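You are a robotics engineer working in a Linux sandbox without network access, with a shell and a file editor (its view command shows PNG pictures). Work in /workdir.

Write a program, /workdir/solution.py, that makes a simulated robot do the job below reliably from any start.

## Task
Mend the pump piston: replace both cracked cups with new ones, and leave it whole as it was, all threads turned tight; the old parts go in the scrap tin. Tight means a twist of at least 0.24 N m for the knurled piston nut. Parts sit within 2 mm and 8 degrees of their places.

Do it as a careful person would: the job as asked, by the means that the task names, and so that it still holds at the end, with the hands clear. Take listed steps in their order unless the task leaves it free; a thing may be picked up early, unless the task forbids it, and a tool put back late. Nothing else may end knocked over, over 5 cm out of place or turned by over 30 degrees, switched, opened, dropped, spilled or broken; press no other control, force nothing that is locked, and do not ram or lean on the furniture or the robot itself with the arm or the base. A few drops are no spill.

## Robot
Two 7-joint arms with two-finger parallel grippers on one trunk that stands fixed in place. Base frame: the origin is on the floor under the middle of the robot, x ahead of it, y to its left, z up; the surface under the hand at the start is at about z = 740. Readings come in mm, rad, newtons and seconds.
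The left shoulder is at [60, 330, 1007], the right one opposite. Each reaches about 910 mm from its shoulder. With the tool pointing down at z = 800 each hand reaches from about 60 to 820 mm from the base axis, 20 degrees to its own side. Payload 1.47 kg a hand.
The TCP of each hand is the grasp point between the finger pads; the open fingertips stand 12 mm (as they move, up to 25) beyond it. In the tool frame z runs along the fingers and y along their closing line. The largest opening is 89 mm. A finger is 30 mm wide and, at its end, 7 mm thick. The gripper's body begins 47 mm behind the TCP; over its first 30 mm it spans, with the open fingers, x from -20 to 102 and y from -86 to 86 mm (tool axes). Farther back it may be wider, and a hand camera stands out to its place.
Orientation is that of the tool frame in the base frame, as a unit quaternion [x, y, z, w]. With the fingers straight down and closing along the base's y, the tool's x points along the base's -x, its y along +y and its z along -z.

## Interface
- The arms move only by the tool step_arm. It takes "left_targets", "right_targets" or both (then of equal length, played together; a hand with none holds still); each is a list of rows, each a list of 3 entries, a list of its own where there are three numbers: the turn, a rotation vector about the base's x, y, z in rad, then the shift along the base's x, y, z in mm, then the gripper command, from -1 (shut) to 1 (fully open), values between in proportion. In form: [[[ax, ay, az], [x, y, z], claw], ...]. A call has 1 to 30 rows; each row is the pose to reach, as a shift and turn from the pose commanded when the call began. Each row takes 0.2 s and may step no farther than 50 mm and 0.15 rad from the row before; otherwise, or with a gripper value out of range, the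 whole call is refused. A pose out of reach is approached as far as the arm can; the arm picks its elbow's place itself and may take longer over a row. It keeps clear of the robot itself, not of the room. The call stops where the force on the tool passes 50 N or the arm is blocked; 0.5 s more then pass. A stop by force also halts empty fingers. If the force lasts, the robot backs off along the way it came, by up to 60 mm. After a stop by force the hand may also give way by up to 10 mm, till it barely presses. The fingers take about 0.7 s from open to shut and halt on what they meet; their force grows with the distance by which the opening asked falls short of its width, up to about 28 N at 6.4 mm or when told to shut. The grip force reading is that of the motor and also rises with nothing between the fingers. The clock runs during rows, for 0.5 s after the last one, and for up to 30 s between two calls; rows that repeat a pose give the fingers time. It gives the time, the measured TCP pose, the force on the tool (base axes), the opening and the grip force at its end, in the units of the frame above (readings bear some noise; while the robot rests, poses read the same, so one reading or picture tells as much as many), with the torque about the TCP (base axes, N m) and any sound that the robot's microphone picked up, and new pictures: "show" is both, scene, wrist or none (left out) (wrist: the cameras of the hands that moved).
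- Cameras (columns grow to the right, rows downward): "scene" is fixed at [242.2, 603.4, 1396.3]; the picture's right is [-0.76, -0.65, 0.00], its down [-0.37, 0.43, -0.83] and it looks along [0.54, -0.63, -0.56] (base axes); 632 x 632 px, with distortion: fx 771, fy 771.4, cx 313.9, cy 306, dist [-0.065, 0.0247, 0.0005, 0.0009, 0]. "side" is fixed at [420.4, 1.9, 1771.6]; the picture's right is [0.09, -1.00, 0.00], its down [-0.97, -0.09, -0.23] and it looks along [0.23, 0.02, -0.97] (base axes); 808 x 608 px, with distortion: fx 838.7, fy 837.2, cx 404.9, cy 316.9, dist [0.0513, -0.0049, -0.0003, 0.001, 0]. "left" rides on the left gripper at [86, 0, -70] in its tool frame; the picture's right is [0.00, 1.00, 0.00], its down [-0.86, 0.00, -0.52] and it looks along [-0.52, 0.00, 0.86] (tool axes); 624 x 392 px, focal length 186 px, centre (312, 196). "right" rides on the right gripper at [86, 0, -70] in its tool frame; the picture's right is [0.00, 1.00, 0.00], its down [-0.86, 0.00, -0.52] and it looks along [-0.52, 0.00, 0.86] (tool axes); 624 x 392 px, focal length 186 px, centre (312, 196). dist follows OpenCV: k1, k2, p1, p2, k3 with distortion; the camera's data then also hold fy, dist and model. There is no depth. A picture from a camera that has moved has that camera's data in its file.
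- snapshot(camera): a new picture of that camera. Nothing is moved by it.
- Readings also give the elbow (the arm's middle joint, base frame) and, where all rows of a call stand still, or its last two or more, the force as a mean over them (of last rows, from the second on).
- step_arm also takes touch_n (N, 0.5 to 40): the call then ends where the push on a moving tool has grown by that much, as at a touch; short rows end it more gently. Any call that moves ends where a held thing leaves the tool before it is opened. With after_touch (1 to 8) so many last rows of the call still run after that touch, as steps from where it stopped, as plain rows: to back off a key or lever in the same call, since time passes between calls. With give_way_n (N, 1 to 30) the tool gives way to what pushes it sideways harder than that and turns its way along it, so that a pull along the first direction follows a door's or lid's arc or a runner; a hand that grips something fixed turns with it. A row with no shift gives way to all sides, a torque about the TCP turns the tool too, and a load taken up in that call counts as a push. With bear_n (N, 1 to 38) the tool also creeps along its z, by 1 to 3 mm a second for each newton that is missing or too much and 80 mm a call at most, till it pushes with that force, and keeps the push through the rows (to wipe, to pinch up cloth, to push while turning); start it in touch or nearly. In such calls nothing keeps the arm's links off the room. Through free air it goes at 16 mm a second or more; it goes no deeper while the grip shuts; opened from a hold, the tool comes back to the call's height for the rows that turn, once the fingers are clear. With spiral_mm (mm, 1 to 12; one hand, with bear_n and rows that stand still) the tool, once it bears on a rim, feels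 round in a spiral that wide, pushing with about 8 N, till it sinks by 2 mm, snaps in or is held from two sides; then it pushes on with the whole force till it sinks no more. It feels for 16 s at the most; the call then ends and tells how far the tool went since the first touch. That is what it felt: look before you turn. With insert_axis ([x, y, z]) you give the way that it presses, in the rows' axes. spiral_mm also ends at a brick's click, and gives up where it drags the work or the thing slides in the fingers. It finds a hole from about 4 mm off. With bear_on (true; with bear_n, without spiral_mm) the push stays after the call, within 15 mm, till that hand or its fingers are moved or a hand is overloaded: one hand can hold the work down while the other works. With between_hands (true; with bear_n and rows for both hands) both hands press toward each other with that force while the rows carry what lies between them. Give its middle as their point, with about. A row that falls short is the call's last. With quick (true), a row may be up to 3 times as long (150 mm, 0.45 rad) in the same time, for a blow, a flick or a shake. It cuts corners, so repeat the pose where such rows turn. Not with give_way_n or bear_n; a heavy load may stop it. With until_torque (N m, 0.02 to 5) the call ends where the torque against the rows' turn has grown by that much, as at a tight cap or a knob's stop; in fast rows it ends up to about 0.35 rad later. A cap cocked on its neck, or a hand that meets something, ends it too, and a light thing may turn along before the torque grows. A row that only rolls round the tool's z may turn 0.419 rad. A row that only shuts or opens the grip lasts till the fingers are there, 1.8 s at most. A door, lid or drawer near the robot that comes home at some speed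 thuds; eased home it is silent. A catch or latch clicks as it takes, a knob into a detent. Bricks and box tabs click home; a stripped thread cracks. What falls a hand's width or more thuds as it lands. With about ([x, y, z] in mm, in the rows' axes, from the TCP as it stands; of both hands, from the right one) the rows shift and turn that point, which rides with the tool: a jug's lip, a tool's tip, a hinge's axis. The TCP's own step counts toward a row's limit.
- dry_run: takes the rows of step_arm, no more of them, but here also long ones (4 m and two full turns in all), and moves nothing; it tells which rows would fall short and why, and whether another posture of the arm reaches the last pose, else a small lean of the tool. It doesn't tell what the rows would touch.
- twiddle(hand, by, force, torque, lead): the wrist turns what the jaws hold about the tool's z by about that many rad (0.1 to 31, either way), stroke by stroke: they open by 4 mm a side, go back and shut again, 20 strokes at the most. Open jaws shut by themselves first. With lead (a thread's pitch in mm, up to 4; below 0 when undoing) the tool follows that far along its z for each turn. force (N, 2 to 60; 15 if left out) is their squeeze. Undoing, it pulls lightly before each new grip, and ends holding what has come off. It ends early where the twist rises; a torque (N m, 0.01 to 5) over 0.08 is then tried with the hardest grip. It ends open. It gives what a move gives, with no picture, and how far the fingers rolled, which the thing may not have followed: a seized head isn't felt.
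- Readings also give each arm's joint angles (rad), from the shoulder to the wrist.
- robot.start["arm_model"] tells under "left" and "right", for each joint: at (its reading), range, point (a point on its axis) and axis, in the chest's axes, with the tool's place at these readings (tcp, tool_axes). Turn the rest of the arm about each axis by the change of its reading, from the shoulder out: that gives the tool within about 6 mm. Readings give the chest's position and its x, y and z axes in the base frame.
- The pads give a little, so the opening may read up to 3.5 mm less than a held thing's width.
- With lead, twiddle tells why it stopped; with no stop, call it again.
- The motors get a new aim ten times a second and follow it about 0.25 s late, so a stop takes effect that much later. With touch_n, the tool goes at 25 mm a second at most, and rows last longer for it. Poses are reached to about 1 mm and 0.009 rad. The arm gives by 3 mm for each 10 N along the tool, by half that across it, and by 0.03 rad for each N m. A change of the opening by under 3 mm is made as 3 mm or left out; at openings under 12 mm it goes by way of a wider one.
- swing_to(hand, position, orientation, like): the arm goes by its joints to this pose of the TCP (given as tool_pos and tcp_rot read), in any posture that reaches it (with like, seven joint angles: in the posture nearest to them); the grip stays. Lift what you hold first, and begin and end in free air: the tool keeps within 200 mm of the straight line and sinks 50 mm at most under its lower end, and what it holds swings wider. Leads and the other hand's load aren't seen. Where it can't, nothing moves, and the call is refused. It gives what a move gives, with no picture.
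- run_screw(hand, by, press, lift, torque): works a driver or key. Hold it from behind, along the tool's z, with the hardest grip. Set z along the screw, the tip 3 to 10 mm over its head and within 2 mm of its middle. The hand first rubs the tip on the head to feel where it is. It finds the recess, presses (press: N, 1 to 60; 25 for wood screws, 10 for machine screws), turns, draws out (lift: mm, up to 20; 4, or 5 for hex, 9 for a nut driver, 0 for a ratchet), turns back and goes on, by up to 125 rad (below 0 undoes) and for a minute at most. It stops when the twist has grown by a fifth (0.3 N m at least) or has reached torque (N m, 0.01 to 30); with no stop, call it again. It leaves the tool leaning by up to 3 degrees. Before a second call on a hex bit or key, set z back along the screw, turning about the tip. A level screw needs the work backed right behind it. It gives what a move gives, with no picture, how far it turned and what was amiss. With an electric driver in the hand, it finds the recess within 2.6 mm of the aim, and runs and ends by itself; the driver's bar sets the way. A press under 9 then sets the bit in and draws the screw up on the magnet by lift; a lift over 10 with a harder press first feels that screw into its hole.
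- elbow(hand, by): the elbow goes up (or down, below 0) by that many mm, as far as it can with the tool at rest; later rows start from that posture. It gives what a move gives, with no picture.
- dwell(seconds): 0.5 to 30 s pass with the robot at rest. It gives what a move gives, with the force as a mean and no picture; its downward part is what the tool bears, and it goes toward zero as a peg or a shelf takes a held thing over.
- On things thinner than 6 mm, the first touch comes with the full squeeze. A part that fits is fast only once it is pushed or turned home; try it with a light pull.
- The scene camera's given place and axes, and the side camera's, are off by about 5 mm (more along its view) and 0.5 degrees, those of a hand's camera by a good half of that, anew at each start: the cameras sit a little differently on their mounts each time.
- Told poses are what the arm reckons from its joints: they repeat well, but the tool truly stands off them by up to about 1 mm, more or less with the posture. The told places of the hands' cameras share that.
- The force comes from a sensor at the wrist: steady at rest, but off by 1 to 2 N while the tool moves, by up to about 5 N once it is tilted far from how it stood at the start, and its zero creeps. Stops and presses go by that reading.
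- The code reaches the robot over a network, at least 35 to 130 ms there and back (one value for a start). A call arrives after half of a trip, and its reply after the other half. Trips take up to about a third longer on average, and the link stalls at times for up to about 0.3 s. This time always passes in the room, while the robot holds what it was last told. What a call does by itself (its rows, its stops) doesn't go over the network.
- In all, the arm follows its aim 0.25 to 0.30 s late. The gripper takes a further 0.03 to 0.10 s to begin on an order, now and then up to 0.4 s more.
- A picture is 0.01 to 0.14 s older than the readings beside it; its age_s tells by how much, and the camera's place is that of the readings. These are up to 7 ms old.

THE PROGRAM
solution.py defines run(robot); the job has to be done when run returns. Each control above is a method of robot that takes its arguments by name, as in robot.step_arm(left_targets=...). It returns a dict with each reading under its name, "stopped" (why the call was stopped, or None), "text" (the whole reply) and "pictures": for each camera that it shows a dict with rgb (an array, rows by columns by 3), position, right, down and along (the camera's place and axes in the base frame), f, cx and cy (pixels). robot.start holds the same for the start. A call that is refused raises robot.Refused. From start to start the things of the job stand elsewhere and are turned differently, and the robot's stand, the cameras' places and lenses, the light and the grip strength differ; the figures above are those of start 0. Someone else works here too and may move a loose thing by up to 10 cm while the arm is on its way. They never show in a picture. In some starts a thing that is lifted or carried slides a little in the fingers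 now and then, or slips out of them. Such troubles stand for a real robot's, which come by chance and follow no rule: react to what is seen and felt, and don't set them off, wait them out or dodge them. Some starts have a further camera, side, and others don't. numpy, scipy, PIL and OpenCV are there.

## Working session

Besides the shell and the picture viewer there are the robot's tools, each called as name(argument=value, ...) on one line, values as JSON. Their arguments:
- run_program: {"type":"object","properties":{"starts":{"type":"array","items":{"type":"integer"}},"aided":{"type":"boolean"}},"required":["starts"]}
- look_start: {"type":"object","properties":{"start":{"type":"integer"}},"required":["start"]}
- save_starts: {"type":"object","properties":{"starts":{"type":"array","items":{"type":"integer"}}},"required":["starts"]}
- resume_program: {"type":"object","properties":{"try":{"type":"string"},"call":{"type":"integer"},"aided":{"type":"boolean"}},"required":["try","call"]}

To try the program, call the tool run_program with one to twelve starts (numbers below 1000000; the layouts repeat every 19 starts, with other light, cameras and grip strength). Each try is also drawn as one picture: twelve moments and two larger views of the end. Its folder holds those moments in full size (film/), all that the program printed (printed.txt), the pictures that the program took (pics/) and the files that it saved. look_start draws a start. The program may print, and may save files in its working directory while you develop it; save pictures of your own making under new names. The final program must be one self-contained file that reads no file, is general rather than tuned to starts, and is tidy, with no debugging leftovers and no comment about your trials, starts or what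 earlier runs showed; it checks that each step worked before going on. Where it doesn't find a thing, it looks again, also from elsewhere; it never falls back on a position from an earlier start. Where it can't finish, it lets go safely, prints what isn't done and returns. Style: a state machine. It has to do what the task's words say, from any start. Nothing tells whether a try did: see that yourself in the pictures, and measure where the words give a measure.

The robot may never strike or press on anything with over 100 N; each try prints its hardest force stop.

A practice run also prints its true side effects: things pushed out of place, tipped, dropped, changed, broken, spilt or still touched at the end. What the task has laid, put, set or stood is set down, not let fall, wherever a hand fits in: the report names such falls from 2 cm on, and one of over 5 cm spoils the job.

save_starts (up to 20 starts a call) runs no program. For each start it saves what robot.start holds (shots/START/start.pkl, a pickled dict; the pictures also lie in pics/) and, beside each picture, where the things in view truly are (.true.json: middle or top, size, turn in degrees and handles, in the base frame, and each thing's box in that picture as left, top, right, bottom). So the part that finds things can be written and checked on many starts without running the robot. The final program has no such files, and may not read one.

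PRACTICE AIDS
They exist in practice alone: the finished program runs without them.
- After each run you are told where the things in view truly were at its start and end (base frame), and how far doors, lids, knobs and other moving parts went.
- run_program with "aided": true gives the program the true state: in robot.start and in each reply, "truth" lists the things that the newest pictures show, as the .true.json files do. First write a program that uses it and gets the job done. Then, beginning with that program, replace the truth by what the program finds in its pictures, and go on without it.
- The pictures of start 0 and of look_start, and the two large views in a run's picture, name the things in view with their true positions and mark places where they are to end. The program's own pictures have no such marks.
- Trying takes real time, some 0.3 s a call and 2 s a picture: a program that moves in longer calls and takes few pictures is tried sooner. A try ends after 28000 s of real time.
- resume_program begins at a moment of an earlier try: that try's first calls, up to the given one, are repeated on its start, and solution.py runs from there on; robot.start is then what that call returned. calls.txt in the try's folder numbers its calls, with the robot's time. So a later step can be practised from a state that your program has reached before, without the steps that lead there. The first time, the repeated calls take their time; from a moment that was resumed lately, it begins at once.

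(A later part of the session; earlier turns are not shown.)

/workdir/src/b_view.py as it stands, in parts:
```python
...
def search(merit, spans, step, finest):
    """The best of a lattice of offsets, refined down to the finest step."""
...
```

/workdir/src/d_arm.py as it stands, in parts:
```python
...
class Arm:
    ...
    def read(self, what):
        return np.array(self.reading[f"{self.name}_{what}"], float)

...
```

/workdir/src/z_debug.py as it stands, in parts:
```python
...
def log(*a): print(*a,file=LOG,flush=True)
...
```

run_program(starts=[0,2,3,4,5,6,7,14,15,16,18,9], aided=true)

```text
start 0: the program ran to its end; ended at 325 s after 201 calls; force stops 0; side effects: bp worn1 is still touched; picture: runs/010_start0/film.png
truly, at the start (base frame, mm): new cup middle [670.0, 232.0, 747.0], turned -161.0 degrees; piston spacer middle [650.0, 40.0, 830.0], turned -90.0 degrees; new cup middle [770.0, 41.0, 747.0], turned 67.0 degrees; piston follower middle [650.0, 40.0, 857.0], turned -90.0 degrees; knurled piston nut middle [650.0, 40.0, 876.0], turned -90.0 degrees; cracked cup middle [650.0, 40.0, 822.0], turned -90.0 degrees; cracked cup middle [650.0, 40.0, 849.0], turned -90.0 degrees; scrap top [730.0, -190.0, 744.0], turned -90.0 degrees
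truly, at the end (base frame, mm): new cup middle [670.0, 232.0, 747.0], turned -161.0 degrees; piston spacer middle [650.0, 40.0, 830.0], turned -90.0 degrees; new cup middle [770.0, 41.0, 747.0], turned 67.0 degrees; piston follower middle [501.0, 21.0, 751.0], turned -111.0 degrees; knurled piston nut middle [521.0, 120.0, 747.0], turned -143.0 degrees; cracked cup middle [650.0, 40.0, 822.0], turned -90.0 degrees; cracked cup middle [310.0, -330.0, 981.0], turned -142.0 degrees; scrap top [730.0, -190.0, 744.0], turned -90.0 degrees
[call 145] Setback in scrap: the cracked cup is not between the fingers
[call 154] Setback in scrap: the cracked cup is not between the fingers
[call 163] Setback in scrap: the cracked cup is not between the fingers
[call 172] Setback in scrap: the cracked cup is not between the fingers
[call 181] Setback in scrap: the cracked cup is not between the fingers
[call 190] Setback in scrap: the cracked cup is not between the fingers
[call 199] Setback in scrap: the cracked cup is not between the fingers
Not done: the rod carries cracked cup, spacer; the nut is not tight; 1 cracked cup(s) lie outside the tin.
fitter left rod [649.3, 40.4] calls 201 looks 37 clock 325.3

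start 2: the program ran to its end; ended at 382 s after 238 calls; force stops 0; side effects: bp worn0 is still touched; picture: runs/010_start2/film.png
truly, at the start (base frame, mm): new cup middle [477.0, 23.0, 747.0], turned -108.0 degrees; piston spacer middle [600.0, -10.0, 830.0], turned -90.0 degrees; new cup middle [599.0, 219.0, 747.0], turned -17.0 degrees; piston follower middle [600.0, -10.0, 857.0], turned -90.0 degrees; knurled piston nut middle [600.0, -10.0, 876.0], turned -90.0 degrees; cracked cup middle [600.0, -10.0, 822.0], turned -90.0 degrees; cracked cup middle [600.0, -10.0, 849.0], turned -90.0 degrees; scrap top [680.0, -240.0, 744.0], turned -90.0 degrees
truly, at the end (base frame, mm): new cup middle [477.0, 23.0, 747.0], turned -108.0 degrees; piston spacer middle [380.0, -20.0, 751.0], turned -66.0 degrees; new cup middle [599.0, 219.0, 747.0], turned -17.0 degrees; piston follower middle [540.0, -180.0, 751.0], turned -93.0 degrees; knurled piston nut middle [459.0, -80.0, 747.0], turned 151.0 degrees; cracked cup middle [310.0, 329.0, 984.0], turned -24.0 degrees; cracked cup middle [680.0, -240.0, 751.0], turned 99.0 degrees; scrap top [680.0, -240.0, 744.0], turned -90.0 degrees
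[call 169] Setback in lift_off: the cracked cup is no longer in the right hand
[call 186] Setback in park: the cracked cup is no longer in the right hand
  call 187 ['heard: thud']
[call 200] Setback in scrap: the cracked cup is not between the fingers
[call 209] Setback in scrap: the cracked cup is not between the fingers
[call 218] Setback in scrap: the cracked cup is not between the fingers
[call 227] Setback in scrap: the cracked cup is not between the fingers
[call 236] Setback in scrap: the cracked cup is not between the fingers
Not done: the rod carries nothing; the nut is not tight; 1 cracked cup(s) lie outside the tin.
fitter right rod [599.9, -9.8] calls 238 looks 44 clock 381.7

start 3: the program ran to its end; ended at 299 s after 190 calls; force stops 0; side effects: bp worn1 is still touched; picture: runs/010_start3/film.png
truly, at the start (base frame, mm): new cup middle [738.0, -37.0, 747.0], turned 8.0 degrees; piston spacer middle [650.0, 40.0, 830.0], turned -90.0 degrees; new cup middle [603.0, 187.0, 747.0], turned 66.0 degrees; piston follower middle [650.0, 40.0, 857.0], turned -90.0 degrees; knurled piston nut middle [650.0, 40.0, 876.0], turned -90.0 degrees; cracked cup middle [650.0, 40.0, 822.0], turned -90.0 degrees; cracked cup middle [650.0, 40.0, 849.0], turned -90.0 degrees; scrap top [730.0, -190.0, 744.0], turned -90.0 degrees
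truly, at the end (base frame, mm): new cup middle [738.0, -37.0, 747.0], turned 8.0 degrees; piston spacer middle [650.0, 40.0, 830.0], turned -90.0 degrees; new cup middle [603.0, 187.0, 747.0], turned 66.0 degrees; piston follower middle [500.0, 20.0, 751.0], turned -111.0 degrees; knurled piston nut middle [551.0, 103.0, 747.0], turned -55.0 degrees; cracked cup middle [650.0, 40.0, 822.0], turned -90.0 degrees; cracked cup middle [310.0, -330.0, 981.0], turned -58.0 degrees; scrap top [730.0, -190.0, 744.0], turned -90.0 degrees
[call 39] Setback in lift_off: the nut sticks on the rod
  call 99 ['heard: thud']
[call 99] Setback in park: the nut slipped out of the left hand
[call 146] Setback in scrap: the cracked cup is not between the fingers
[call 161] Setback in scrap: the cracked cup is not between the fingers
[call 170] Setback in scrap: the cracked cup is not between the fingers
[call 179] Setback in scrap: the cracked cup is not between the fingers
[call 188] Setback in scrap: the cracked cup is not between the fingers
Not done: the rod carries cracked cup, spacer; the nut is not tight; 1 cracked cup(s) lie outside the tin.
fitter left rod [649.3, 39.9] calls 190 looks 35 clock 299.4

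start 4: the program ran to its end; ended at 404 s after 240 calls; force stops 0; side effects: bp worn0 is still touched; picture: runs/010_start4/film.png
truly, at the start (base frame, mm): new cup middle [532.0, -3.0, 747.0], turned 63.0 degrees; piston spacer middle [650.0, -10.0, 830.0], turned -90.0 degrees; new cup middle [750.0, 133.0, 747.0], turned 100.0 degrees; piston follower middle [650.0, -10.0, 857.0], turned -90.0 degrees; knurled piston nut middle [650.0, -10.0, 876.0], turned -90.0 degrees; cracked cup middle [650.0, -10.0, 822.0], turned -90.0 degrees; cracked cup middle [650.0, -10.0, 849.0], turned -90.0 degrees; scrap top [730.0, -240.0, 744.0], turned -90.0 degrees
truly, at the end (base frame, mm): new cup middle [532.0, -3.0, 747.0], turned 63.0 degrees; piston spacer middle [441.0, -60.0, 751.0], turned -72.0 degrees; new cup middle [750.0, 133.0, 747.0], turned 100.0 degrees; piston follower middle [520.0, 100.0, 751.0], turned -65.0 degrees; knurled piston nut middle [521.0, -121.0, 747.0], turned 144.0 degrees; cracked cup middle [309.0, -329.0, 981.0], turned -107.0 degrees; cracked cup middle [730.0, -240.0, 751.0], turned 99.0 degrees; scrap top [730.0, -240.0, 744.0], turned -90.0 degrees
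[call 184] Setback in scrap: the cracked cup is not between the fingers
[call 193] Setback in scrap: the cracked cup is not between the fingers
[call 202] Setback in scrap: the cracked cup is not between the fingers
[call 211] Setback in scrap: the cracked cup is not between the fingers
[call 220] Setback in scrap: the cracked cup is not between the fingers
[call 229] Setback in scrap: the cracked cup is not between the fingers
[call 238] Setback in scrap: the cracked cup is not between the fingers
Not done: the rod carries nothing; the nut is not tight; 1 cracked cup(s) lie outside the tin.
fitter right rod [649.5, -9.5] calls 240 looks 45 clock 404.2

start 5: the program ran to its end; ended at 563 s after 339 calls; force stops 0; side effects: none; picture: runs/010_start5/film.png
truly, at the start (base frame, mm): new cup middle [713.0, -174.0, 747.0], turned -175.0 degrees; piston spacer middle [600.0, -110.0, 830.0], turned -90.0 degrees; new cup middle [509.0, 58.0, 747.0], turned 154.0 degrees; piston follower middle [600.0, -110.0, 857.0], turned -90.0 degrees; knurled piston nut middle [600.0, -110.0, 876.0], turned -90.0 degrees; cracked cup middle [600.0, -110.0, 822.0], turned -90.0 degrees; cracked cup middle [600.0, -110.0, 849.0], turned -90.0 degrees; scrap top [680.0, -340.0, 744.0], turned -90.0 degrees
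truly, at the end (base frame, mm): new cup middle [600.0, -110.0, 849.0], turned -46.0 degrees; piston spacer middle [600.0, -109.0, 830.0], turned -90.0 degrees; new cup middle [600.0, -110.0, 822.0], turned 126.0 degrees; piston follower middle [600.0, -109.0, 857.0], turned -90.0 degrees; knurled piston nut middle [600.0, -110.0, 876.0], turned 102.0 degrees; cracked cup middle [682.0, -304.0, 751.0], turned -160.0 degrees; cracked cup middle [681.0, -377.0, 751.0], turned -167.0 degrees; scrap top [680.0, -340.0, 744.0], turned -90.0 degrees; scrap tin middle [680.0, -340.0, 755.0], turned -90.0 degrees
  call 91 ['heard: thud']
[call 91] Setback in park: the nut slipped out of the right hand
[call 140] Setback in lift_off: the spacer slipped out of the right hand
[call 221] Setback in fit: the right arm fell short of its goal
[call 271] Setback in fetch: the nut slipped out of the right hand
The piston is mended.
fitter right rod [599.9, -109.1] calls 339 looks 60 clock 562.6

start 6: the program ran to its end; ended at 616 s after 384 calls; force stops 0; side effects: none; picture: runs/010_start6/film.png
truly, at the start (base frame, mm): new cup middle [579.0, 146.0, 747.0], turned -3.0 degrees; piston spacer middle [650.0, -10.0, 830.0], turned -90.0 degrees; new cup middle [708.0, 118.0, 747.0], turned 109.0 degrees; piston follower middle [650.0, -10.0, 857.0], turned -90.0 degrees; knurled piston nut middle [650.0, -10.0, 876.0], turned -90.0 degrees; cracked cup middle [650.0, -10.0, 822.0], turned -90.0 degrees; cracked cup middle [650.0, -10.0, 849.0], turned -90.0 degrees; scrap top [730.0, -240.0, 744.0], turned -90.0 degrees
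truly, at the end (base frame, mm): new cup middle [650.0, -10.0, 822.0], turned -84.0 degrees; piston spacer middle [650.0, -10.0, 830.0], turned -87.0 degrees; new cup middle [650.0, -10.0, 849.0], turned -145.0 degrees; piston follower middle [650.0, -9.0, 857.0], turned -89.0 degrees; knurled piston nut middle [650.0, -10.0, 876.0], turned 128.0 degrees; cracked cup middle [730.0, -278.0, 751.0], turned -163.0 degrees; cracked cup middle [729.0, -205.0, 751.0], turned -167.0 degrees; scrap top [730.0, -240.0, 744.0], turned -90.0 degrees
[call 53] Setback in lift_off: the nut sticks on the rod
[call 82] Setback in lift_off: the nut slipped out of the right hand
The piston is mended.
fitter right rod [649.3, -10.0] calls 384 looks 73 clock 616.3

start 7: the program ran to its end; ended at 638 s after 399 calls; force stops 0; side effects: none; picture: runs/010_start7/film.png
truly, at the start (base frame, mm): new cup middle [658.0, 126.0, 747.0], turned -124.0 degrees; piston spacer middle [650.0, -10.0, 830.0], turned -90.0 degrees; new cup middle [716.0, 256.0, 747.0], turned -46.0 degrees; piston follower middle [650.0, -10.0, 857.0], turned -90.0 degrees; knurled piston nut middle [650.0, -10.0, 876.0], turned -90.0 degrees; cracked cup middle [650.0, -10.0, 822.0], turned -90.0 degrees; cracked cup middle [650.0, -10.0, 849.0], turned -90.0 degrees; scrap top [730.0, -240.0, 744.0], turned -90.0 degrees
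truly, at the end (base frame, mm): new cup middle [650.0, -10.0, 849.0], turned 116.0 degrees; piston spacer middle [650.0, -10.0, 830.0], turned -83.0 degrees; new cup middle [650.0, -10.0, 822.0], turned -90.0 degrees; piston follower middle [650.0, -10.0, 857.0], turned -88.0 degrees; knurled piston nut middle [650.0, -10.0, 876.0], turned 87.0 degrees; cracked cup middle [731.0, -279.0, 751.0], turned -163.0 degrees; cracked cup middle [730.0, -205.0, 751.0], turned -167.0 degrees; scrap top [730.0, -240.0, 744.0], turned -90.0 degrees
[call 53] Setback in lift_off: the nut sticks on the rod
[call 89] Setback in lift_off: the nut slipped out of the right hand
  call 106 ['heard: thud']
[call 106] Setback in park: the nut slipped out of the right hand
[call 156] Setback in lift_off: the spacer slipped out of the right hand
  call 213 ['heard: thud']
[call 213] Setback in park: the cup slipped out of the left hand
  call 329 ['heard: thud']
[call 329] Setback in fit: the nut slipped out of the right hand
The piston is mended.
fitter right rod [648.4, -8.3] calls 399 looks 75 clock 637.7

start 14: the program ran to its end; ended at 308 s after 207 calls; force stops 0; side effects: bp worn1 is still touched; picture: runs/010_start14/film.png
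truly, at the start (base frame, mm): new cup middle [692.0, 59.0, 747.0], turned -92.0 degrees; piston spacer middle [600.0, 90.0, 830.0], turned -90.0 degrees; new cup middle [446.0, 231.0, 747.0], turned -40.0 degrees; piston follower middle [600.0, 90.0, 857.0], turned -90.0 degrees; knurled piston nut middle [600.0, 90.0, 876.0], turned -90.0 degrees; cracked cup middle [600.0, 90.0, 822.0], turned -90.0 degrees; cracked cup middle [600.0, 90.0, 849.0], turned -90.0 degrees; scrap top [680.0, -140.0, 744.0], turned -90.0 degrees; scrap tin middle [680.0, -140.0, 755.0], turned -90.0 degrees
truly, at the end (base frame, mm): new cup middle [692.0, 59.0, 747.0], turned -92.0 degrees; piston spacer middle [600.0, 90.0, 830.0], turned -90.0 degrees; new cup middle [446.0, 231.0, 747.0], turned -40.0 degrees; piston follower middle [461.0, 20.0, 751.0], turned -115.0 degrees; knurled piston nut middle [441.0, 120.0, 747.0], turned -165.0 degrees; cracked cup middle [600.0, 90.0, 822.0], turned -90.0 degrees; cracked cup middle [310.0, -329.0, 982.0], turned -137.0 degrees; scrap top [680.0, -140.0, 744.0], turned -90.0 degrees
[call 145] Setback in scrap: the cracked cup is not between the fingers
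[call 154] Setback in scrap: the cracked cup is not between the fingers
[call 163] Setback in scrap: the cracked cup is not between the fingers
[call 172] Setback in scrap: the cracked cup is not between the fingers
[call 181] Setback in scrap: the cracked cup is not between the fingers
[call 196] Setback in scrap: the cracked cup is not between the fingers
[call 205] Setback in scrap: the cracked cup is not between the fingers
Not done: the rod carries cracked cup, spacer; the nut is not tight; 1 cracked cup(s) lie outside the tin.
fitter left rod [599.4, 90.2] calls 207 looks 39 clock 307.8

start 15: the program ran to its end; ended at 376 s after 271 calls; force stops 0; side effects: bp spacer is still touched; picture: runs/010_start15/film.png
truly, at the start (base frame, mm): new cup middle [418.0, 50.0, 747.0], turned -93.0 degrees; piston spacer middle [600.0, -110.0, 830.0], turned -90.0 degrees; new cup middle [755.0, -124.0, 747.0], turned -58.0 degrees; piston follower middle [600.0, -110.0, 857.0], turned -90.0 degrees; knurled piston nut middle [600.0, -110.0, 876.0], turned -90.0 degrees; cracked cup middle [600.0, -110.0, 822.0], turned -90.0 degrees; cracked cup middle [600.0, -110.0, 849.0], turned -90.0 degrees; scrap top [680.0, -340.0, 744.0], turned -90.0 degrees
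truly, at the end (base frame, mm): new cup middle [600.0, -110.0, 822.0], turned -125.0 degrees; piston spacer middle [309.0, -329.0, 973.0], turned 89.0 degrees; new cup middle [755.0, -124.0, 747.0], turned -58.0 degrees; piston follower middle [460.0, -58.0, 751.0], turned -68.0 degrees; knurled piston nut middle [462.0, -159.0, 747.0], turned 148.0 degrees; cracked cup middle [682.0, -308.0, 751.0], turned -164.0 degrees; cracked cup middle [682.0, -381.0, 751.0], turned -157.0 degrees; scrap top [680.0, -340.0, 744.0], turned -90.0 degrees; scrap tin middle [680.0, -340.0, 755.0], turned -90.0 degrees
[call 53] Setback in lift_off: the nut sticks on the rod
  call 220 ['heard: thud']
[call 220] Setback in fit: the spacer slipped out of the right hand
[call 233] Setback in fetch: the spacer is not between the fingers
[call 242] Setback in fetch: the spacer is not between the fingers
[call 251] Setback in fetch: the spacer is not between the fingers
[call 260] Setback in fetch: the spacer is not between the fingers
[call 269] Setback in fetch: the spacer is not between the fingers
Not done: the rod carries cup; the nut is not tight.
fitter right rod [599.7, -113.4] calls 271 looks 54 clock 375.9

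start 16: the program ran to its end; ended at 318 s after 213 calls; force stops 0; side effects: bp worn1 is still touched; picture: runs/010_start16/film.png
truly, at the start (base frame, mm): new cup middle [545.0, -29.0, 747.0], turned -26.0 degrees; piston spacer middle [650.0, -60.0, 830.0], turned -90.0 degrees; new cup middle [715.0, 218.0, 747.0], turned -107.0 degrees; piston follower middle [650.0, -60.0, 857.0], turned -90.0 degrees; knurled piston nut middle [650.0, -60.0, 876.0], turned -90.0 degrees; cracked cup middle [650.0, -60.0, 822.0], turned -90.0 degrees; cracked cup middle [650.0, -60.0, 849.0], turned -90.0 degrees; scrap top [748.0, 32.0, 744.0], turned -73.0 degrees
truly, at the end (base frame, mm): new cup middle [545.0, -29.0, 747.0], turned -26.0 degrees; piston spacer middle [650.0, -60.0, 830.0], turned -90.0 degrees; new cup middle [715.0, 218.0, 747.0], turned -107.0 degrees; piston follower middle [581.0, -219.0, 751.0], turned -91.0 degrees; knurled piston nut middle [520.0, -140.0, 747.0], turned 142.0 degrees; cracked cup middle [650.0, -60.0, 822.0], turned -90.0 degrees; cracked cup middle [308.0, 329.0, 979.0], turned -44.0 degrees; scrap top [748.0, 32.0, 744.0], turned -73.0 degrees
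[call 21] Setback in find_rod: the rod's end is not to be seen
[call 166] Setback in scrap: the cracked cup is not between the fingers
[call 175] Setback in scrap: the cracked cup is not between the fingers
[call 184] Setback in scrap: the cracked cup is not between the fingers
[call 193] Setback in scrap: the cracked cup is not between the fingers
[call 202] Setback in scrap: the cracked cup is not between the fingers
[call 211] Setback in scrap: the cracked cup is not between the fingers
Not done: the rod carries cracked cup, spacer; the nut is not tight; 1 cracked cup(s) lie outside the tin.
fitter right rod [649.7, -59.7] calls 213 looks 40 clock 317.5

start 18: the program ran to its end; ended at 318 s after 203 calls; force stops 0; side effects: bp worn1 is still touched; picture: runs/010_start18/film.png
truly, at the start (base frame, mm): new cup middle [705.0, -2.0, 747.0], turned -129.0 degrees; piston spacer middle [600.0, 90.0, 830.0], turned -90.0 degrees; new cup middle [678.0, 268.0, 747.0], turned 78.0 degrees; piston follower middle [600.0, 90.0, 857.0], turned -90.0 degrees; knurled piston nut middle [600.0, 90.0, 876.0], turned -90.0 degrees; cracked cup middle [600.0, 90.0, 822.0], turned -90.0 degrees; cracked cup middle [600.0, 90.0, 849.0], turned -90.0 degrees; scrap top [680.0, -140.0, 744.0], turned -90.0 degrees
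truly, at the end (base frame, mm): new cup middle [705.0, -2.0, 747.0], turned -129.0 degrees; piston spacer middle [600.0, 90.0, 830.0], turned -90.0 degrees; new cup middle [678.0, 268.0, 747.0], turned 78.0 degrees; piston follower middle [460.0, 39.0, 751.0], turned -113.0 degrees; knurled piston nut middle [460.0, 140.0, 747.0], turned -157.0 degrees; cracked cup middle [600.0, 90.0, 822.0], turned -90.0 degrees; cracked cup middle [310.0, -329.0, 982.0], turned -136.0 degrees; scrap top [680.0, -140.0, 744.0], turned -90.0 degrees
[call 39] Setback in lift_off: the nut sticks on the rod
[call 60] Setback in lift_off: the nut sticks on the rod
[call 143] Setback in lift_off: the cracked cup is no longer in the left hand
[call 174] Setback in scrap: the cracked cup is not between the fingers
[call 183] Setback in scrap: the cracked cup is not between the fingers
[call 192] Setback in scrap: the cracked cup is not between the fingers
[call 201] Setback in scrap: the cracked cup is not between the fingers
Not done: the rod carries cracked cup, spacer; the nut is not tight; 1 cracked cup(s) lie outside the tin.
fitter left rod [599.4, 90.2] calls 203 looks 38 clock 317.5

start 9: the program ran to its end; ended at 399 s after 241 calls; force stops 0; side effects: bp worn0 is still touched; picture: runs/010_start9/film.png
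truly, at the start (base frame, mm): new cup middle [525.0, 101.0, 747.0], turned -105.0 degrees; piston spacer middle [600.0, -10.0, 830.0], turned -90.0 degrees; new cup middle [683.0, 229.0, 747.0], turned 160.0 degrees; piston follower middle [600.0, -10.0, 857.0], turned -90.0 degrees; knurled piston nut middle [600.0, -10.0, 876.0], turned -90.0 degrees; cracked cup middle [600.0, -10.0, 822.0], turned -90.0 degrees; cracked cup middle [600.0, -10.0, 849.0], turned -90.0 degrees; scrap top [680.0, -240.0, 744.0], turned -90.0 degrees
truly, at the end (base frame, mm): new cup middle [525.0, 101.0, 747.0], turned -105.0 degrees; piston spacer middle [439.0, 39.0, 751.0], turned -65.0 degrees; new cup middle [683.0, 229.0, 747.0], turned 160.0 degrees; piston follower middle [519.0, -160.0, 751.0], turned -90.0 degrees; knurled piston nut middle [458.0, -59.0, 747.0], turned 154.0 degrees; cracked cup middle [310.0, 330.0, 981.0], turned -30.0 degrees; cracked cup middle [681.0, -239.0, 751.0], turned 98.0 degrees; scrap top [680.0, -240.0, 744.0], turned -90.0 degrees
[call 185] Setback in scrap: the cracked cup is not between the fingers
[call 194] Setback in scrap: the cracked cup is not between the fingers
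[call 203] Setback in scrap: the cracked cup is not between the fingers
[call 212] Setback in scrap: the cracked cup is not between the fingers
[call 221] Setback in scrap: the cracked cup is not between the fingers
[call 230] Setback in scrap: the cracked cup is not between the fingers
[call 239] Setback in scrap: the cracked cup is not between the fingers
Not done: the rod carries nothing; the nut is not tight; 1 cracked cup(s) lie outside the tin.
fitter right rod [601.0, -10.2] calls 241 looks 45 clock 398.9
```

```bash
cd /workdir; show(){ grep -nE "^ *$2 " runs/010_start$1/log.txt | head -1 | cut -d: -f1 | { read l; sed -n "$((l-$3)),$((l+$4))p" runs/010_start$1/log.txt | cut -c1-${5:-210}; }; echo; }; show 0 145 8 6; show 2 169 7 6; show 18 143 5 4; show 3 39 5 2; show 15 233 5 1; show 5 221 8 6; show 16 21 5 6
```

```text
 140 t=234.8 r step n1 d=[0.0, 0.0, 0.0] w=0.00 p=[520.2, -79.9, 935.4] F=[0.4, 0.0, -0.1] Tz=0.0 g=68.1/0.1 j7=-2.52 el=1282   
 141 look right
  BENCH ([727.9, -184.6], 90, False) [('cracked cup', 519.5, -79.2, 1.0, 0.96), ('nut', 520.0, 119.7, 1.0, 0.91), ('follower', 500.8, 20.7, 1.0, 0.88), ('cup', 670.3, 231.2, 1.0, 0.91), ('cup', 768.5, 40.3, 1.0
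 142 t=237.1 r step n6 d=[-1.0, 0.1, -136.7] w=0.00 p=[519.2, -80.0, 799.2] F=[0.5, 0.0, -0.1] Tz=0.0 g=68.1/0.0 j7=-2.62 el=1251   
 143 look right
  BENCH ([727.9, -184.6], 90, False) [('follower', 501.3, 20.6, 1.0, 0.93), ('cracked cup', 520.4, -79.2, 1.0, 0.89), ('nut', 520.5, 119.5, 1.0, 0.8), ('cup', 670.3, 231.2, 1.0, 0.91), ('cup', 768.5, 40.3, 1.0,
  PICK cracked cup [520.4, -79.2, 747.5] 0.89 TRUE cracked cup [520.0, -80.0, 747.0] tilt 0 z [740.0, 755.0]
 144 t=239.9 r step n8 d=[0.9, -0.0, -34.0] w=0.00 p=[519.7, -79.9, 765.4] F=[0.3, -0.1, 0.0] Tz=0.01 g=68.1/0.0 j7=-2.65 el=1238 {'touch_n': 6}  
 145 t=241.7 r step n1 d=[0.0, 0.0, 0.0] w=0.00 p=[520.2, -79.6, 766.1] F=[0.2, -0.3, 2.2] Tz=0.0 g=45.5/26.8 j7=-2.65 el=1238   
!! SETBACK the cracked cup is not between the fingers
== recover ['cracked cup', 'spacer'] owed 1 doubt None
 146 t=242.8 r step n1 d=[0.0, 0.0, 0.0] w=0.00 p=[520.2, -79.4, 765.4] F=[0.3, -0.1, -0.1] Tz=0.01 g=65.5/0.0 j7=-2.65 el=1238   
 147 t=245.3 r step n9 d=[0.0, 0.0, 169.9] w=0.00 p=[519.7, -80.4, 935.3] F=[0.2, -0.1, -0.3] Tz=0.0 g=65.5/0.1 j7=-2.52 el=1282   
== scrap ['cracked cup', 'spacer'] owed 1 doubt None
 148 t=247.2 r step n3 d=[0.2, 0.4, 0.0] w=0.18 p=[520.5, -79.2, 935.3] F=[0.3, -0.3, 0.0] Tz=0.0 g=65.5/0.1 j7=-2.70 el=1282   

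 163 t=256.0 r step n1 d=[0.0, 0.0, 0.0] w=0.00 p=[600.0, -10.8, 920.2] F=[-0.1, 0.1, -0.1] Tz=-0.01 g=66.0/0.1 j7=-2.63 el=1214   
 164 t=257.1 r step n2 d=[0.0, 0.0, -67.4] w=0.00 p=[600.4, -10.1, 852.7] F=[0.0, -0.3, 0.2] Tz=0.0 g=66.0/0.2 j7=-2.67 el=1198   
 165 t=258.6 r step n4 d=[0.0, 0.0, -12.0] w=0.00 p=[599.7, -10.1, 840.1] F=[0.1, -0.1, 0.1] Tz=0.0 g=66.0/0.0 j7=-2.67 el=1194 {'touch_n': 8}  
 166 t=260.2 r step n1 d=[0.0, 0.0, 0.0] w=0.00 p=[600.0, -9.8, 840.6] F=[0.0, 0.0, 2.1] Tz=0.0 g=50.7/27.7 j7=-2.67 el=1194   
== lift_off [] owed 0 doubt cracked cup
 167 t=263.9 r step n15 d=[0.0, 0.0, 74.7] w=0.00 p=[600.1, -10.4, 915.2] F=[0.2, -0.2, -0.1] Tz=0.0 g=45.9/27.2 j7=-2.64 el=1212 {'touch_n': 14}  
 168 t=265.0 r step n2 d=[0.0, 0.0, 21.0] w=0.00 p=[599.7, -10.5, 936.1] F=[0.1, -0.4, 0.1] Tz=0.01 g=45.9/26.9 j7=-2.63 el=1216   
 169 look right
  HOLD cracked cup exp [599.8, -10.9, 918.9] d_tool [-3.22, -0.0, 3.22] lean 0 score 0.75 TRUE cracked cup [600.0, -11.0, 917.0] tilt 0 z [910.0, 925.0]
!! SETBACK the cracked cup is no longer in the right hand
== recover [] owed 0 doubt cracked cup
 170 t=266.3 r step n1 d=[0.0, 0.0, 0.0] w=0.00 p=[599.6, -10.5, 935.9] F=[0.2, -0.4, 0.1] Tz=0.0 g=65.7/0.1 j7=-2.63 el=1216   
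 171 t=267.2 r step n1 d=[0.0, 0.0, 0.0] w=0.00 p=[599.6, -10.6, 935.8] F=[0.1, -0.3, 0.2] Tz=0.0 g=65.7/0.0 j7=-2.63 el=1216   
 172 t=268.0 r step n1 d=[0.0, 0.0, -16.4] w=0.00 p=[600.3, -10.5, 920.0] F=[0.2, -0.3, 0.1] Tz=0.0 g=65.7/0.1 j7=-2.63 el=1213   

 139 t=222.8 l step n4 d=[0.0, 0.0, -12.0] w=0.00 p=[599.4, 90.6, 867.1] F=[-0.2, 0.1, -0.2] Tz=0.0 g=66.0/0.1 j7=-2.05 el=1203 {'touch_n': 8}  
 140 t=224.6 l step n1 d=[0.0, 0.0, 0.0] w=0.00 p=[599.7, 90.4, 867.4] F=[0.1, -0.3, 0.9] Tz=0.0 g=50.9/27.8 j7=-2.05 el=1203   
== lift_off ['cracked cup', 'spacer'] owed 0 doubt cracked cup
 141 t=227.8 l step n10 d=[0.0, 0.0, 47.7] w=0.00 p=[599.1, 90.4, 915.3] F=[0.0, 0.0, -0.5] Tz=0.0 g=46.0/25.6 j7=-2.07 el=1214 {'touch_n': 14}  
 142 t=228.8 l step n2 d=[0.0, 0.0, 21.0] w=0.00 p=[599.3, 90.4, 936.6] F=[-0.1, 0.1, 0.0] Tz=0.0 g=46.0/26.5 j7=-2.09 el=1221   
 143 look left
  HOLD cracked cup exp [599.1, 90.7, 918.1] d_tool [-4.52, 0.0, 3.48] lean 0 score 0.84 TRUE cracked cup [600.0, 91.0, 918.0] tilt 0 z [910.0, 926.0]
!! SETBACK the cracked cup is no longer in the left hand
== recover ['cracked cup', 'spacer'] owed 0 doubt cracked cup
 144 t=230.1 l step n1 d=[0.0, 0.0, 0.0] w=0.00 p=[599.3, 90.8, 936.3] F=[0.0, 0.1, -0.1] Tz=0.0 g=65.5/0.1 j7=-2.09 el=1221   

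  35 t=50.5 l step n3 d=[0.0, 0.0, -23.5] w=0.17 p=[649.5, 39.5, 896.4] F=[-0.1, 0.2, -0.5] Tz=0.01 g=88.7/0.0 j7=-2.86 el=1175   
  36 t=51.9 l step n1 d=[0.0, 0.0, 0.0] w=0.00 p=[649.5, 40.0, 896.6] F=[-1.3, 1.1, 0.2] Tz=0.0 g=36.0/28.0 j7=-2.86 el=1175   
  37 t=55.3 l step n14 d=[0.0, 0.0, 1.5] w=5.24 p=[649.7, 40.2, 898.0] F=[2.6, 3.0, -1.2] Tz=-0.03 g=36.0/27.9 j7=2.17 el=1115   
  38 t=56.7 l step n4 d=[0.0, 0.0, 2.5] w=0.00 p=[649.7, 40.2, 898.0] F=[2.9, 2.6, -3.6] Tz=-0.02 g=36.0/28.1 j7=2.17 el=1115   
== lift_off ['cracked cup', 'spacer', 'cracked cup', 'follower'] owed 0 doubt nut
  39 t=58.1 l step n4 d=[0.0, 0.0, 16.7] w=0.00 p=[649.8, 40.2, 898.3] F=[0.5, 1.7, 0.7] Tz=0.03 g=36.0/28.0 j7=2.18 el=1116 {'touch_n': 14} stopped in row 4 (left hand): the force on the tool changed by as muc
!! SETBACK the nut sticks on the rod
== recover ['cracked cup', 'spacer', 'cracked cup', 'follower'] owed 0 doubt nut

 230 t=322.6 r step n5 d=[-0.4, -0.1, -117.8] w=0.00 p=[509.6, -205.0, 818.4] F=[0.3, -0.3, 0.0] Tz=0.0 g=55.3/0.0 j7=-2.89 el=1273   
 231 look right
  BENCH ([679.9, -345.1], 91, False) [('follower', 461.7, -63.3, 1.0, 0.93), ('nut', 463.6, -163.0, 1.0, 0.93), ('spacer', 508.9, -205.0, 0.0, 0.77), ('cracked cup', 682.9, -310.9, 1.0, 0.79), ('cup', 755.6, -1
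  PICK spacer [508.9, -205.0, 759.2] 0.77 TRUE piston spacer [508.0, -202.0, 759.0] tilt 90 z [732.0, 785.0]
 232 t=325.2 r step n8 d=[-1.3, -0.2, -34.0] w=0.00 p=[508.9, -205.4, 783.9] F=[0.3, -0.2, 0.1] Tz=-0.01 g=55.3/0.1 j7=-2.96 el=1261 {'touch_n': 6}  
 233 t=326.7 r step n1 d=[0.0, 0.0, 0.0] w=0.00 p=[509.0, -205.1, 784.1] F=[0.2, 0.1, 0.2] Tz=-0.01 g=41.6/27.6 j7=-2.96 el=1261   
!! SETBACK the spacer is not between the fingers

 215 look right
  HOLD spacer exp [599.4, -107.5, 910.9] d_tool [-0.22, -0.0, -0.52] lean 0 score 0.75 TRUE piston spacer [599.0, -108.0, 911.0] tilt 0 z [899.0, 922.0]
  BENCH ([679.7, -332.8], 87, True) [('nut', 487.3, -165.7, 1.0, 0.9), ('follower', 461.5, -59.1, 1.0, 0.85), ('cracked cup', 681.8, -302.1, 1.0, 0.83), ('cup', 714.4, -173.2, 1.0, 0.91), ('cracked cup', 682.0,
 216 t=326.0 r step n2 d=[0.0, 0.0, -10.8] w=0.00 p=[598.4, -108.8, 925.3] F=[-0.7, 0.6, -2.2] Tz=0.0 g=37.1/27.5 j7=-2.62 el=1248   
 217 t=329.6 r step n22 d=[0.0, 0.0, -64.9] w=0.00 p=[599.6, -109.2, 888.4] F=[1.0, -0.1, -2.5] Tz=-0.01 g=37.1/28.0 j7=-2.64 el=1240 {'touch_n': 4} stopped in row 15 (right hand): the force on the tool changed
 218 t=350.9 r step n3 d=[0.0, 0.0, 0.0] w=0.00 p=[600.6, -109.0, 854.5] F=[-2.7, -5.6, 3.1] Tz=-0.06 g=37.1/28.1 j7=-2.62 el=1231 {'bear_n': 6, 'spiral_mm': 3}  ['the right tool went since the first touch: [1.
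 219 t=351.9 r step n2 d=[-0.7, -0.1, -3.0] w=0.02 p=[600.5, -108.9, 854.3] F=[-4.1, -5.6, 7.9] Tz=-0.02 g=37.1/27.5 j7=-2.63 el=1232 {'touch_n': 8}  
 220 t=353.9 r step n1 d=[0.0, 0.0, 0.0] w=0.00 p=[600.4, -108.9, 854.3] F=[-0.2, 0.1, -0.1] Tz=-0.01 g=52.8/0.2 j7=-2.63 el=1232   
 221 t=355.1 r step n2 d=[0.0, 0.0, 68.2] w=0.00 p=[599.6, -103.9, 917.8] F=[-0.1, 0.1, -0.7] Tz=-0.01 g=52.8/0.1 j7=-2.59 el=1247   
!! SETBACK the right arm fell short of its goal
== recover ['cup', 'spacer'] owed 0 doubt None
 222 t=356.2 r step n1 d=[0.0, 0.0, 0.0] w=0.00 p=[599.9, -104.7, 917.8] F=[-0.3, 0.3, -0.3] Tz=-0.02 g=65.6/0.0 j7=-2.59 el=1247   
 223 t=357.0 r step n1 d=[0.0, 0.0, 18.2] w=0.00 p=[599.8, -104.2, 935.7] F=[-0.2, 0.9, -0.2] Tz=-0.02 g=65.6/0.1 j7=-2.58 el=1250   
== fetch ['cup', 'spacer'] owed 0 doubt None
 224 t=361.6 r step n19 d=[114.8, -69.3, 0.0] w=2.25 p=[714.1, -173.9, 935.6] F=[-0.1, 0.3, 0.1] Tz=0.0 g=65.6/0.0 j7=-0.59 el=1157   

  BENCH ([744.1, 31.5], 107, True) [('cup', 545.3, -30.0, 1.0, 0.96), ('cup', 712.9, 216.9, 1.0, 0.91)] 0.2s
  BENCH ([744.1, 31.5], 107, False) [('cup', 545.3, -30.0, 1.0, 0.96), ('cup', 712.9, 216.9, 1.0, 0.91)] 0.0s
  BENCH ([746.4, 28.4], 107, True) [('cup', 546.4, -29.4, 1.0, 0.97), ('cup', 715.6, 217.1, 1.0, 0.76)] 0.1s
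== find_rod ['cracked cup', 'spacer', 'cracked cup', 'follower', 'nut'] owed 0 doubt None
  20 t=22.9 r step n6 d=[111.8, 89.7, -84.0] w=0.45 p=[651.6, -60.2, 936.3] F=[-0.2, 0.0, 0.3] Tz=0.0 g=88.8/0.1 j7=-2.57 el=1199   
  21 look right
  BENCH ([745.6, 29.2], 107, True) [('cup', 545.9, -29.1, 1.0, 0.98), ('cup', 715.7, 217.5, 1.0, 0.9)] 0.1s
!! SETBACK the rod's end is not to be seen
== recover ['cracked cup', 'spacer', 'cracked cup', 'follower', 'nut'] owed 0 doubt None
  22 t=24.1 r step n1 d=[0.0, 0.0, 0.0] w=0.00 p=[651.4, -60.4, 936.0] F=[0.0, -0.4, 0.2] Tz=0.0 g=88.8/0.1 j7=-2.57 el=1200   
  23 t=25.0 r step n1 d=[0.0, 0.0, 0.0] w=0.00 p=[651.4, -60.4, 936.0] F=[0.0, -0.2, 0.3] Tz=0.0 g=88.8/0.1 j7=-2.57 el=1199   
== survey ['cracked cup', 'spacer', 'cracked cup', 'follower', 'nut'] owed 0 doubt None
```

```bash
cd /workdir && show(){ grep -nE "^ *$2 " runs/010_start$1/log.txt | head -1 | cut -d: -f1 | { read l; sed -n "$((l-$3)),$((l+$4))p" runs/010_start$1/log.txt | grep -v BENCH| cut -c1-${5:-150}; }; echo; }; show 15 20 0 24; show 7 20 0 22;  show 6 82 5 1 200; show 7 89 5 1 200; grep -E "^ 218" runs/010_start5/log.txt | cut -c150-600
```

```text
  20 t=21.4 r step n6 d=[63.5, 36.9, -84.0] w=0.46 p=[603.3, -113.2, 935.7] F=[0.1, 0.2, 0.1] Tz=0.0 g=88.9/0.0 j7=-2.74 el=1235   
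  21 look right
  22 t=23.1 r step n4 d=[-4.6, 0.7, -30.3] w=0.18 p=[598.9, -112.3, 905.7] F=[0.1, 0.3, 0.3] Tz=-0.01 g=88.9/0.0 j7=-2.92 el=1232   
  23 look right
  24 t=26.6 r step n14 d=[0.0, 0.0, 0.0] w=1.57 p=[598.7, -112.2, 905.6] F=[0.3, 0.1, 0.1] Tz=0.0 g=88.9/0.0 j7=-1.47 el=1206   
  25 look right
  26 t=30.1 r step n14 d=[0.0, 0.0, 0.0] w=1.57 p=[598.4, -112.1, 905.9] F=[0.2, 0.0, 0.2] Tz=0.0 g=88.9/0.1 j7=-0.01 el=1171   
  27 look right
  28 t=33.6 r step n14 d=[0.0, 0.0, 0.0] w=1.57 p=[598.6, -112.8, 905.9] F=[0.1, 0.2, 0.1] Tz=-0.01 g=88.9/0.1 j7=1.49 el=1139   
  29 look right
== unscrew ['cracked cup', 'spacer', 'cracked cup', 'follower', 'nut'] owed 0 doubt None
  30 t=35.0 r step n1 d=[0.0, 0.0, 14.0] w=0.00 p=[598.4, -112.1, 919.6] F=[0.0, 0.3, -0.2] Tz=-0.01 g=88.9/0.1 j7=1.50 el=1144   
  31 t=40.0 r step n22 d=[0.5, -0.7, 0.0] w=2.85 p=[599.4, -113.3, 919.8] F=[0.2, 0.1, 0.3] Tz=-0.01 g=88.9/0.0 j7=-1.20 el=1206   
  32 t=43.3 r step n14 d=[0.3, -0.4, 0.0] w=1.68 p=[599.4, -113.3, 920.1] F=[0.1, 0.2, -0.2] Tz=-0.01 g=88.9/0.0 j7=-2.74 el=1234   
  33 look right
  ROD nut 129.0 (np.float64(128.2), np.float64(0.8486831321506999)) TRUE knurled piston nut [600.0, -110.0, 876.0] tilt 0 z [869.0, 884.0]
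  34 t=47.0 r step n14 d=[0.0, 0.0, 0.0] w=5.06 p=[599.2, -113.0, 920.2] F=[0.5, 0.0, -0.2] Tz=-0.01 g=88.9/0.1 j7=2.00 el=1130   
  35 t=48.1 r step n3 d=[0.0, 0.0, -23.5] w=0.00 p=[599.5, -113.4, 896.2] F=[0.2, 0.1, 0.1] Tz=0.0 g=88.9/0.1 j7=1.99 el=1123   
  36 t=49.8 r step n1 d=[0.0, 0.0, 0.0] w=0.00 p=[599.9, -113.9, 896.3] F=[2.8, -0.1, 0.1] Tz=0.09 g=35.7/28.1 j7=1.99 el=1123   

  20 t=23.2 r step n6 d=[110.5, 140.7, -84.0] w=0.44 p=[650.6, -9.0, 936.6] F=[0.1, 0.0, 0.3] Tz=0.01 g=88.8/0.1 j7=-2.52 el=1173   
  21 look right
  22 t=25.0 r step n4 d=[-1.8, 1.0, -30.3] w=0.18 p=[648.5, -8.4, 906.1] F=[0.0, 0.0, 0.1] Tz=0.01 g=88.8/0.0 j7=-2.71 el=1173   
  23 look right
  24 t=28.6 r step n14 d=[0.0, 0.0, 0.0] w=1.57 p=[648.8, -8.7, 905.9] F=[0.1, 0.0, 0.1] Tz=0.01 g=88.8/0.0 j7=-1.22 el=1167   
  25 look right
  26 t=32.3 r step n14 d=[0.0, 0.0, 0.0] w=1.57 p=[648.9, -8.3, 905.9] F=[0.1, -0.1, 0.2] Tz=0.01 g=88.8/0.0 j7=0.27 el=1156   
  27 look right
  28 t=36.1 r step n15 d=[0.0, 0.0, 0.0] w=1.57 p=[648.9, -8.6, 906.1] F=[0.0, 0.0, 0.0] Tz=0.01 g=88.8/0.1 j7=1.77 el=1141   
  29 look right
== unscrew ['cracked cup', 'spacer', 'cracked cup', 'follower', 'nut'] owed 0 doubt None
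  30 t=38.2 r step n1 d=[0.0, 0.0, 14.0] w=0.00 p=[648.7, -8.5, 920.2] F=[0.0, 0.1, -0.1] Tz=0.01 g=88.8/0.1 j7=1.78 el=1144   
  31 t=43.3 r step n22 d=[-0.2, 0.0, 0.0] w=2.85 p=[648.6, -8.7, 919.9] F=[0.3, 0.1, 0.2] Tz=0.01 g=88.8/0.1 j7=-0.94 el=1168   
  32 t=46.8 r step n14 d=[-0.1, 0.0, 0.0] w=1.69 p=[648.6, -8.6, 920.1] F=[-0.1, 0.2, 0.3] Tz=0.01 g=88.8/0.0 j7=-2.54 el=1175   
  33 look right
  ROD nut 129.0 (np.float64(131.4), np.float64(0.8185979023828454)) TRUE knurled piston nut [650.0, -10.0, 876.0] tilt 0 z [869.0, 884.0]
  34 t=50.5 r step n14 d=[0.0, 0.0, 0.0] w=5.06 p=[648.0, -7.7, 919.9] F=[-0.4, 0.0, 0.0] Tz=0.01 g=88.8/0.1 j7=2.29 el=1139   

  78 t=122.6 r step n1 d=[0.0, 0.0, 0.0] w=0.00 p=[650.2, -10.1, 906.1] F=[3.9, -0.4, 0.9] Tz=0.02 g=35.9/27.7 j7=2.25 el=1129   
  79 t=126.0 r step n14 d=[0.0, 0.0, 1.5] w=5.24 p=[650.1, -10.4, 907.3] F=[3.4, -0.3, -0.2] Tz=-0.04 g=35.9/27.6 j7=-2.77 el=1173   
  80 t=127.5 r step n4 d=[0.0, 0.0, 2.5] w=0.00 p=[650.1, -10.4, 907.3] F=[4.7, 0.0, -1.9] Tz=-0.03 g=35.9/27.9 j7=-2.77 el=1173   
== lift_off ['cracked cup', 'spacer', 'cracked cup', 'follower'] owed 0 doubt nut
  81 t=128.5 r step n2 d=[0.0, 0.0, 7.8] w=0.00 p=[650.1, -10.4, 907.4] F=[9.4, 2.6, -12.3] Tz=-0.03 g=35.9/27.9 j7=-2.76 el=1172 {'touch_n': 14}  
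  82 t=129.9 r step n2 d=[0.0, 0.0, 19.1] w=0.00 p=[649.1, -9.8, 935.8] F=[0.0, -0.2, -0.4] Tz=-0.01 g=0.0/22.0 j7=-2.75 el=1173  stopped in row 2 (right hand): the held thing left the tool; the comma
!! SETBACK the nut slipped out of the right hand

  85 t=136.1 r step n1 d=[0.0, 0.0, 0.0] w=0.00 p=[648.8, -8.6, 906.0] F=[2.8, -0.2, 0.4] Tz=0.01 g=35.6/28.2 j7=2.29 el=1138   
  86 t=139.5 r step n14 d=[0.0, 0.0, 1.5] w=5.24 p=[648.6, -8.8, 907.9] F=[3.8, -1.1, 0.2] Tz=-0.03 g=35.6/27.9 j7=-2.70 el=1178   
  87 t=141.0 r step n4 d=[0.0, 0.0, 2.5] w=0.00 p=[648.6, -8.8, 907.9] F=[4.8, -0.3, -2.2] Tz=-0.03 g=35.6/27.7 j7=-2.70 el=1178   
== lift_off ['cracked cup', 'spacer', 'cracked cup', 'follower'] owed 0 doubt nut
  88 t=142.1 r step n2 d=[0.0, 0.0, 6.5] w=0.00 p=[648.3, -8.7, 908.1] F=[8.5, 1.8, -10.7] Tz=-0.03 g=35.6/28.2 j7=-2.70 el=1177 {'touch_n': 14}  
  89 t=143.3 r step n2 d=[0.0, 0.0, 19.1] w=0.00 p=[647.5, -7.1, 939.1] F=[-0.1, 0.2, 1.0] Tz=0.01 g=0.0/23.1 j7=-2.69 el=1181  stopped in row 2 (right hand): the held thing left the tool; the command
!! SETBACK the nut slipped out of the right hand

ral_mm': 3}  ['the right tool went since the first touch: [1.1, 0.1, -0.7]']
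```

```bash
cd /workdir && cat > holds.py <<'EOF'
import re,sys,glob,numpy as np
for d in sorted(sum([glob.glob(f'runs/{a}*') for a in sys.argv[1:]],[])):
    L=open(d+'/log.txt').read().split('\n'); out=[]; st=''; n=0
    for l in L:
        m=re.match(r' *(\d+) ',l)
        if m: n=m.group(1)
        if l.startswith('=='): st=l.split()[1]
        m=re.match(r'  HOLD (.*?) exp (\[.*?\]) d_tool (\[.*?\]) lean (\d+) score ([\d.]+) TRUE (.*?) (\[.*?\]) tilt (\d+)',l)
        if m:
            e,dt,t=eval(m.group(2)),eval(m.group(3)),eval(m.group(7)); dd=np.array(t)-e; tilt=int(m.group(8))
            if abs(dd[2]+.5)>1.3 or tilt%180>1: out.append(f'{n}:{st}:{m.group(1)} d={np.round(dd,1).tolist()} tilt{tilt} seen{dt}/{m.group(4)}/{m.group(5)}')
        if 'left the tool' in l and 'g=0' in l: out.append(f'{n}:{st} SLIP '+re.search(r'd=\[.*?\]',l).group(0)+re.search(r'p=\[.*?\]',l).group(0)+re.search(r'row \d+',l).group(0))
    print(d); [print('   ',o) for o in out]
EOF
python holds.py 010
```

```text
runs/010_start0
runs/010_start14
runs/010_start15
    97:lift_off:nut d=[0.5, 3.3, 3.9] tilt0 seen[-2.26, -0.0, -2.63]/0/0.72
    99:park:nut d=[0.6, 1.2, 2.4] tilt0 seen[-2.04, 0.0, -2.85]/0/0.75
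    174:lift_off:cracked cup d=[-0.4, 3.4, -0.1] tilt2 seen[0.37, 0.0, -0.48]/0/0.81
    176:put_in_tin:cracked cup d=[1.2, 3.1, 0.8] tilt5 seen[-1.37, 0.0, -0.3]/0/0.71
    220:fit SLIP d=[97.4, 147.8, 0.0]p=[571.1, -156.9, 936.4]row 4
runs/010_start16
runs/010_start18
    158:lift_off:cracked cup d=[0.4, 0.7, 1.1] tilt0 seen[-1.0, -0.0, -1.93]/0/0.88
    160:park:cracked cup d=[0.0, -0.1, 1.2] tilt0 seen[-1.15, 0.0, -1.33]/0/0.88
runs/010_start2
    169:lift_off:cracked cup d=[0.2, -0.1, -1.9] tilt0 seen[-3.22, -0.0, 3.22]/0/0.75
runs/010_start3
    97:lift_off:nut d=[1.3, -0.5, 1.7] tilt0 seen[-2.48, -0.0, -0.52]/0/0.72
    99:park SLIP d=[-58.2, 36.1, 0.0]p=[552.4, 99.8, 936.7]row 9
runs/010_start4
runs/010_start5
    91:park SLIP d=[-139.9, -50.9, 0.0]p=[458.6, -159.7, 936.4]row 5
    195:fit:cup d=[-0.9, 0.0, -1.9] tilt0 seen[0.93, -0.0, 0.59]/0/0.82
    271:fetch SLIP d=[0.0, 0.0, 30.0]p=[486.2, -166.6, 797.2]row 2
runs/010_start6
    82:lift_off SLIP d=[0.0, 0.0, 19.1]p=[649.1, -9.8, 935.8]row 2
    224:fetch:cup d=[0.8, -0.2, 1.0] tilt0 seen[0.7, -0.0, -2.56]/0/0.92
    248:fetch:spacer d=[0.8, 0.3, 1.0] tilt0 seen[-0.63, 0.0, -0.96]/0/0.95
runs/010_start7
    89:lift_off SLIP d=[0.0, 0.0, 19.1]p=[647.5, -7.1, 939.1]row 2
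    105:lift_off:nut d=[1.3, -1.7, -2.7] tilt0 seen[-0.04, -0.0, 1.85]/0/0.85
    106:park SLIP d=[-128.4, -71.7, 0.0]p=[520.0, -80.3, 935.6]row 5
    139:put_in_tin:cracked cup d=[1.2, -2.5, 1.4] tilt4 seen[-1.67, 0.0, -1.78]/0/0.75
    248:fit:cup d=[0.2, -1.2, 1.0] tilt0 seen[1.48, 0.0, -2.63]/0/0.82
    290:fit:cup d=[-0.2, -1.5, 0.7] tilt3 seen[1.44, 0.0, -1.81]/0/0.81
    329:fit SLIP d=[0.0, 0.0, 138.8]p=[523.5, -72.3, 937.6]row 4
runs/010_start9
```

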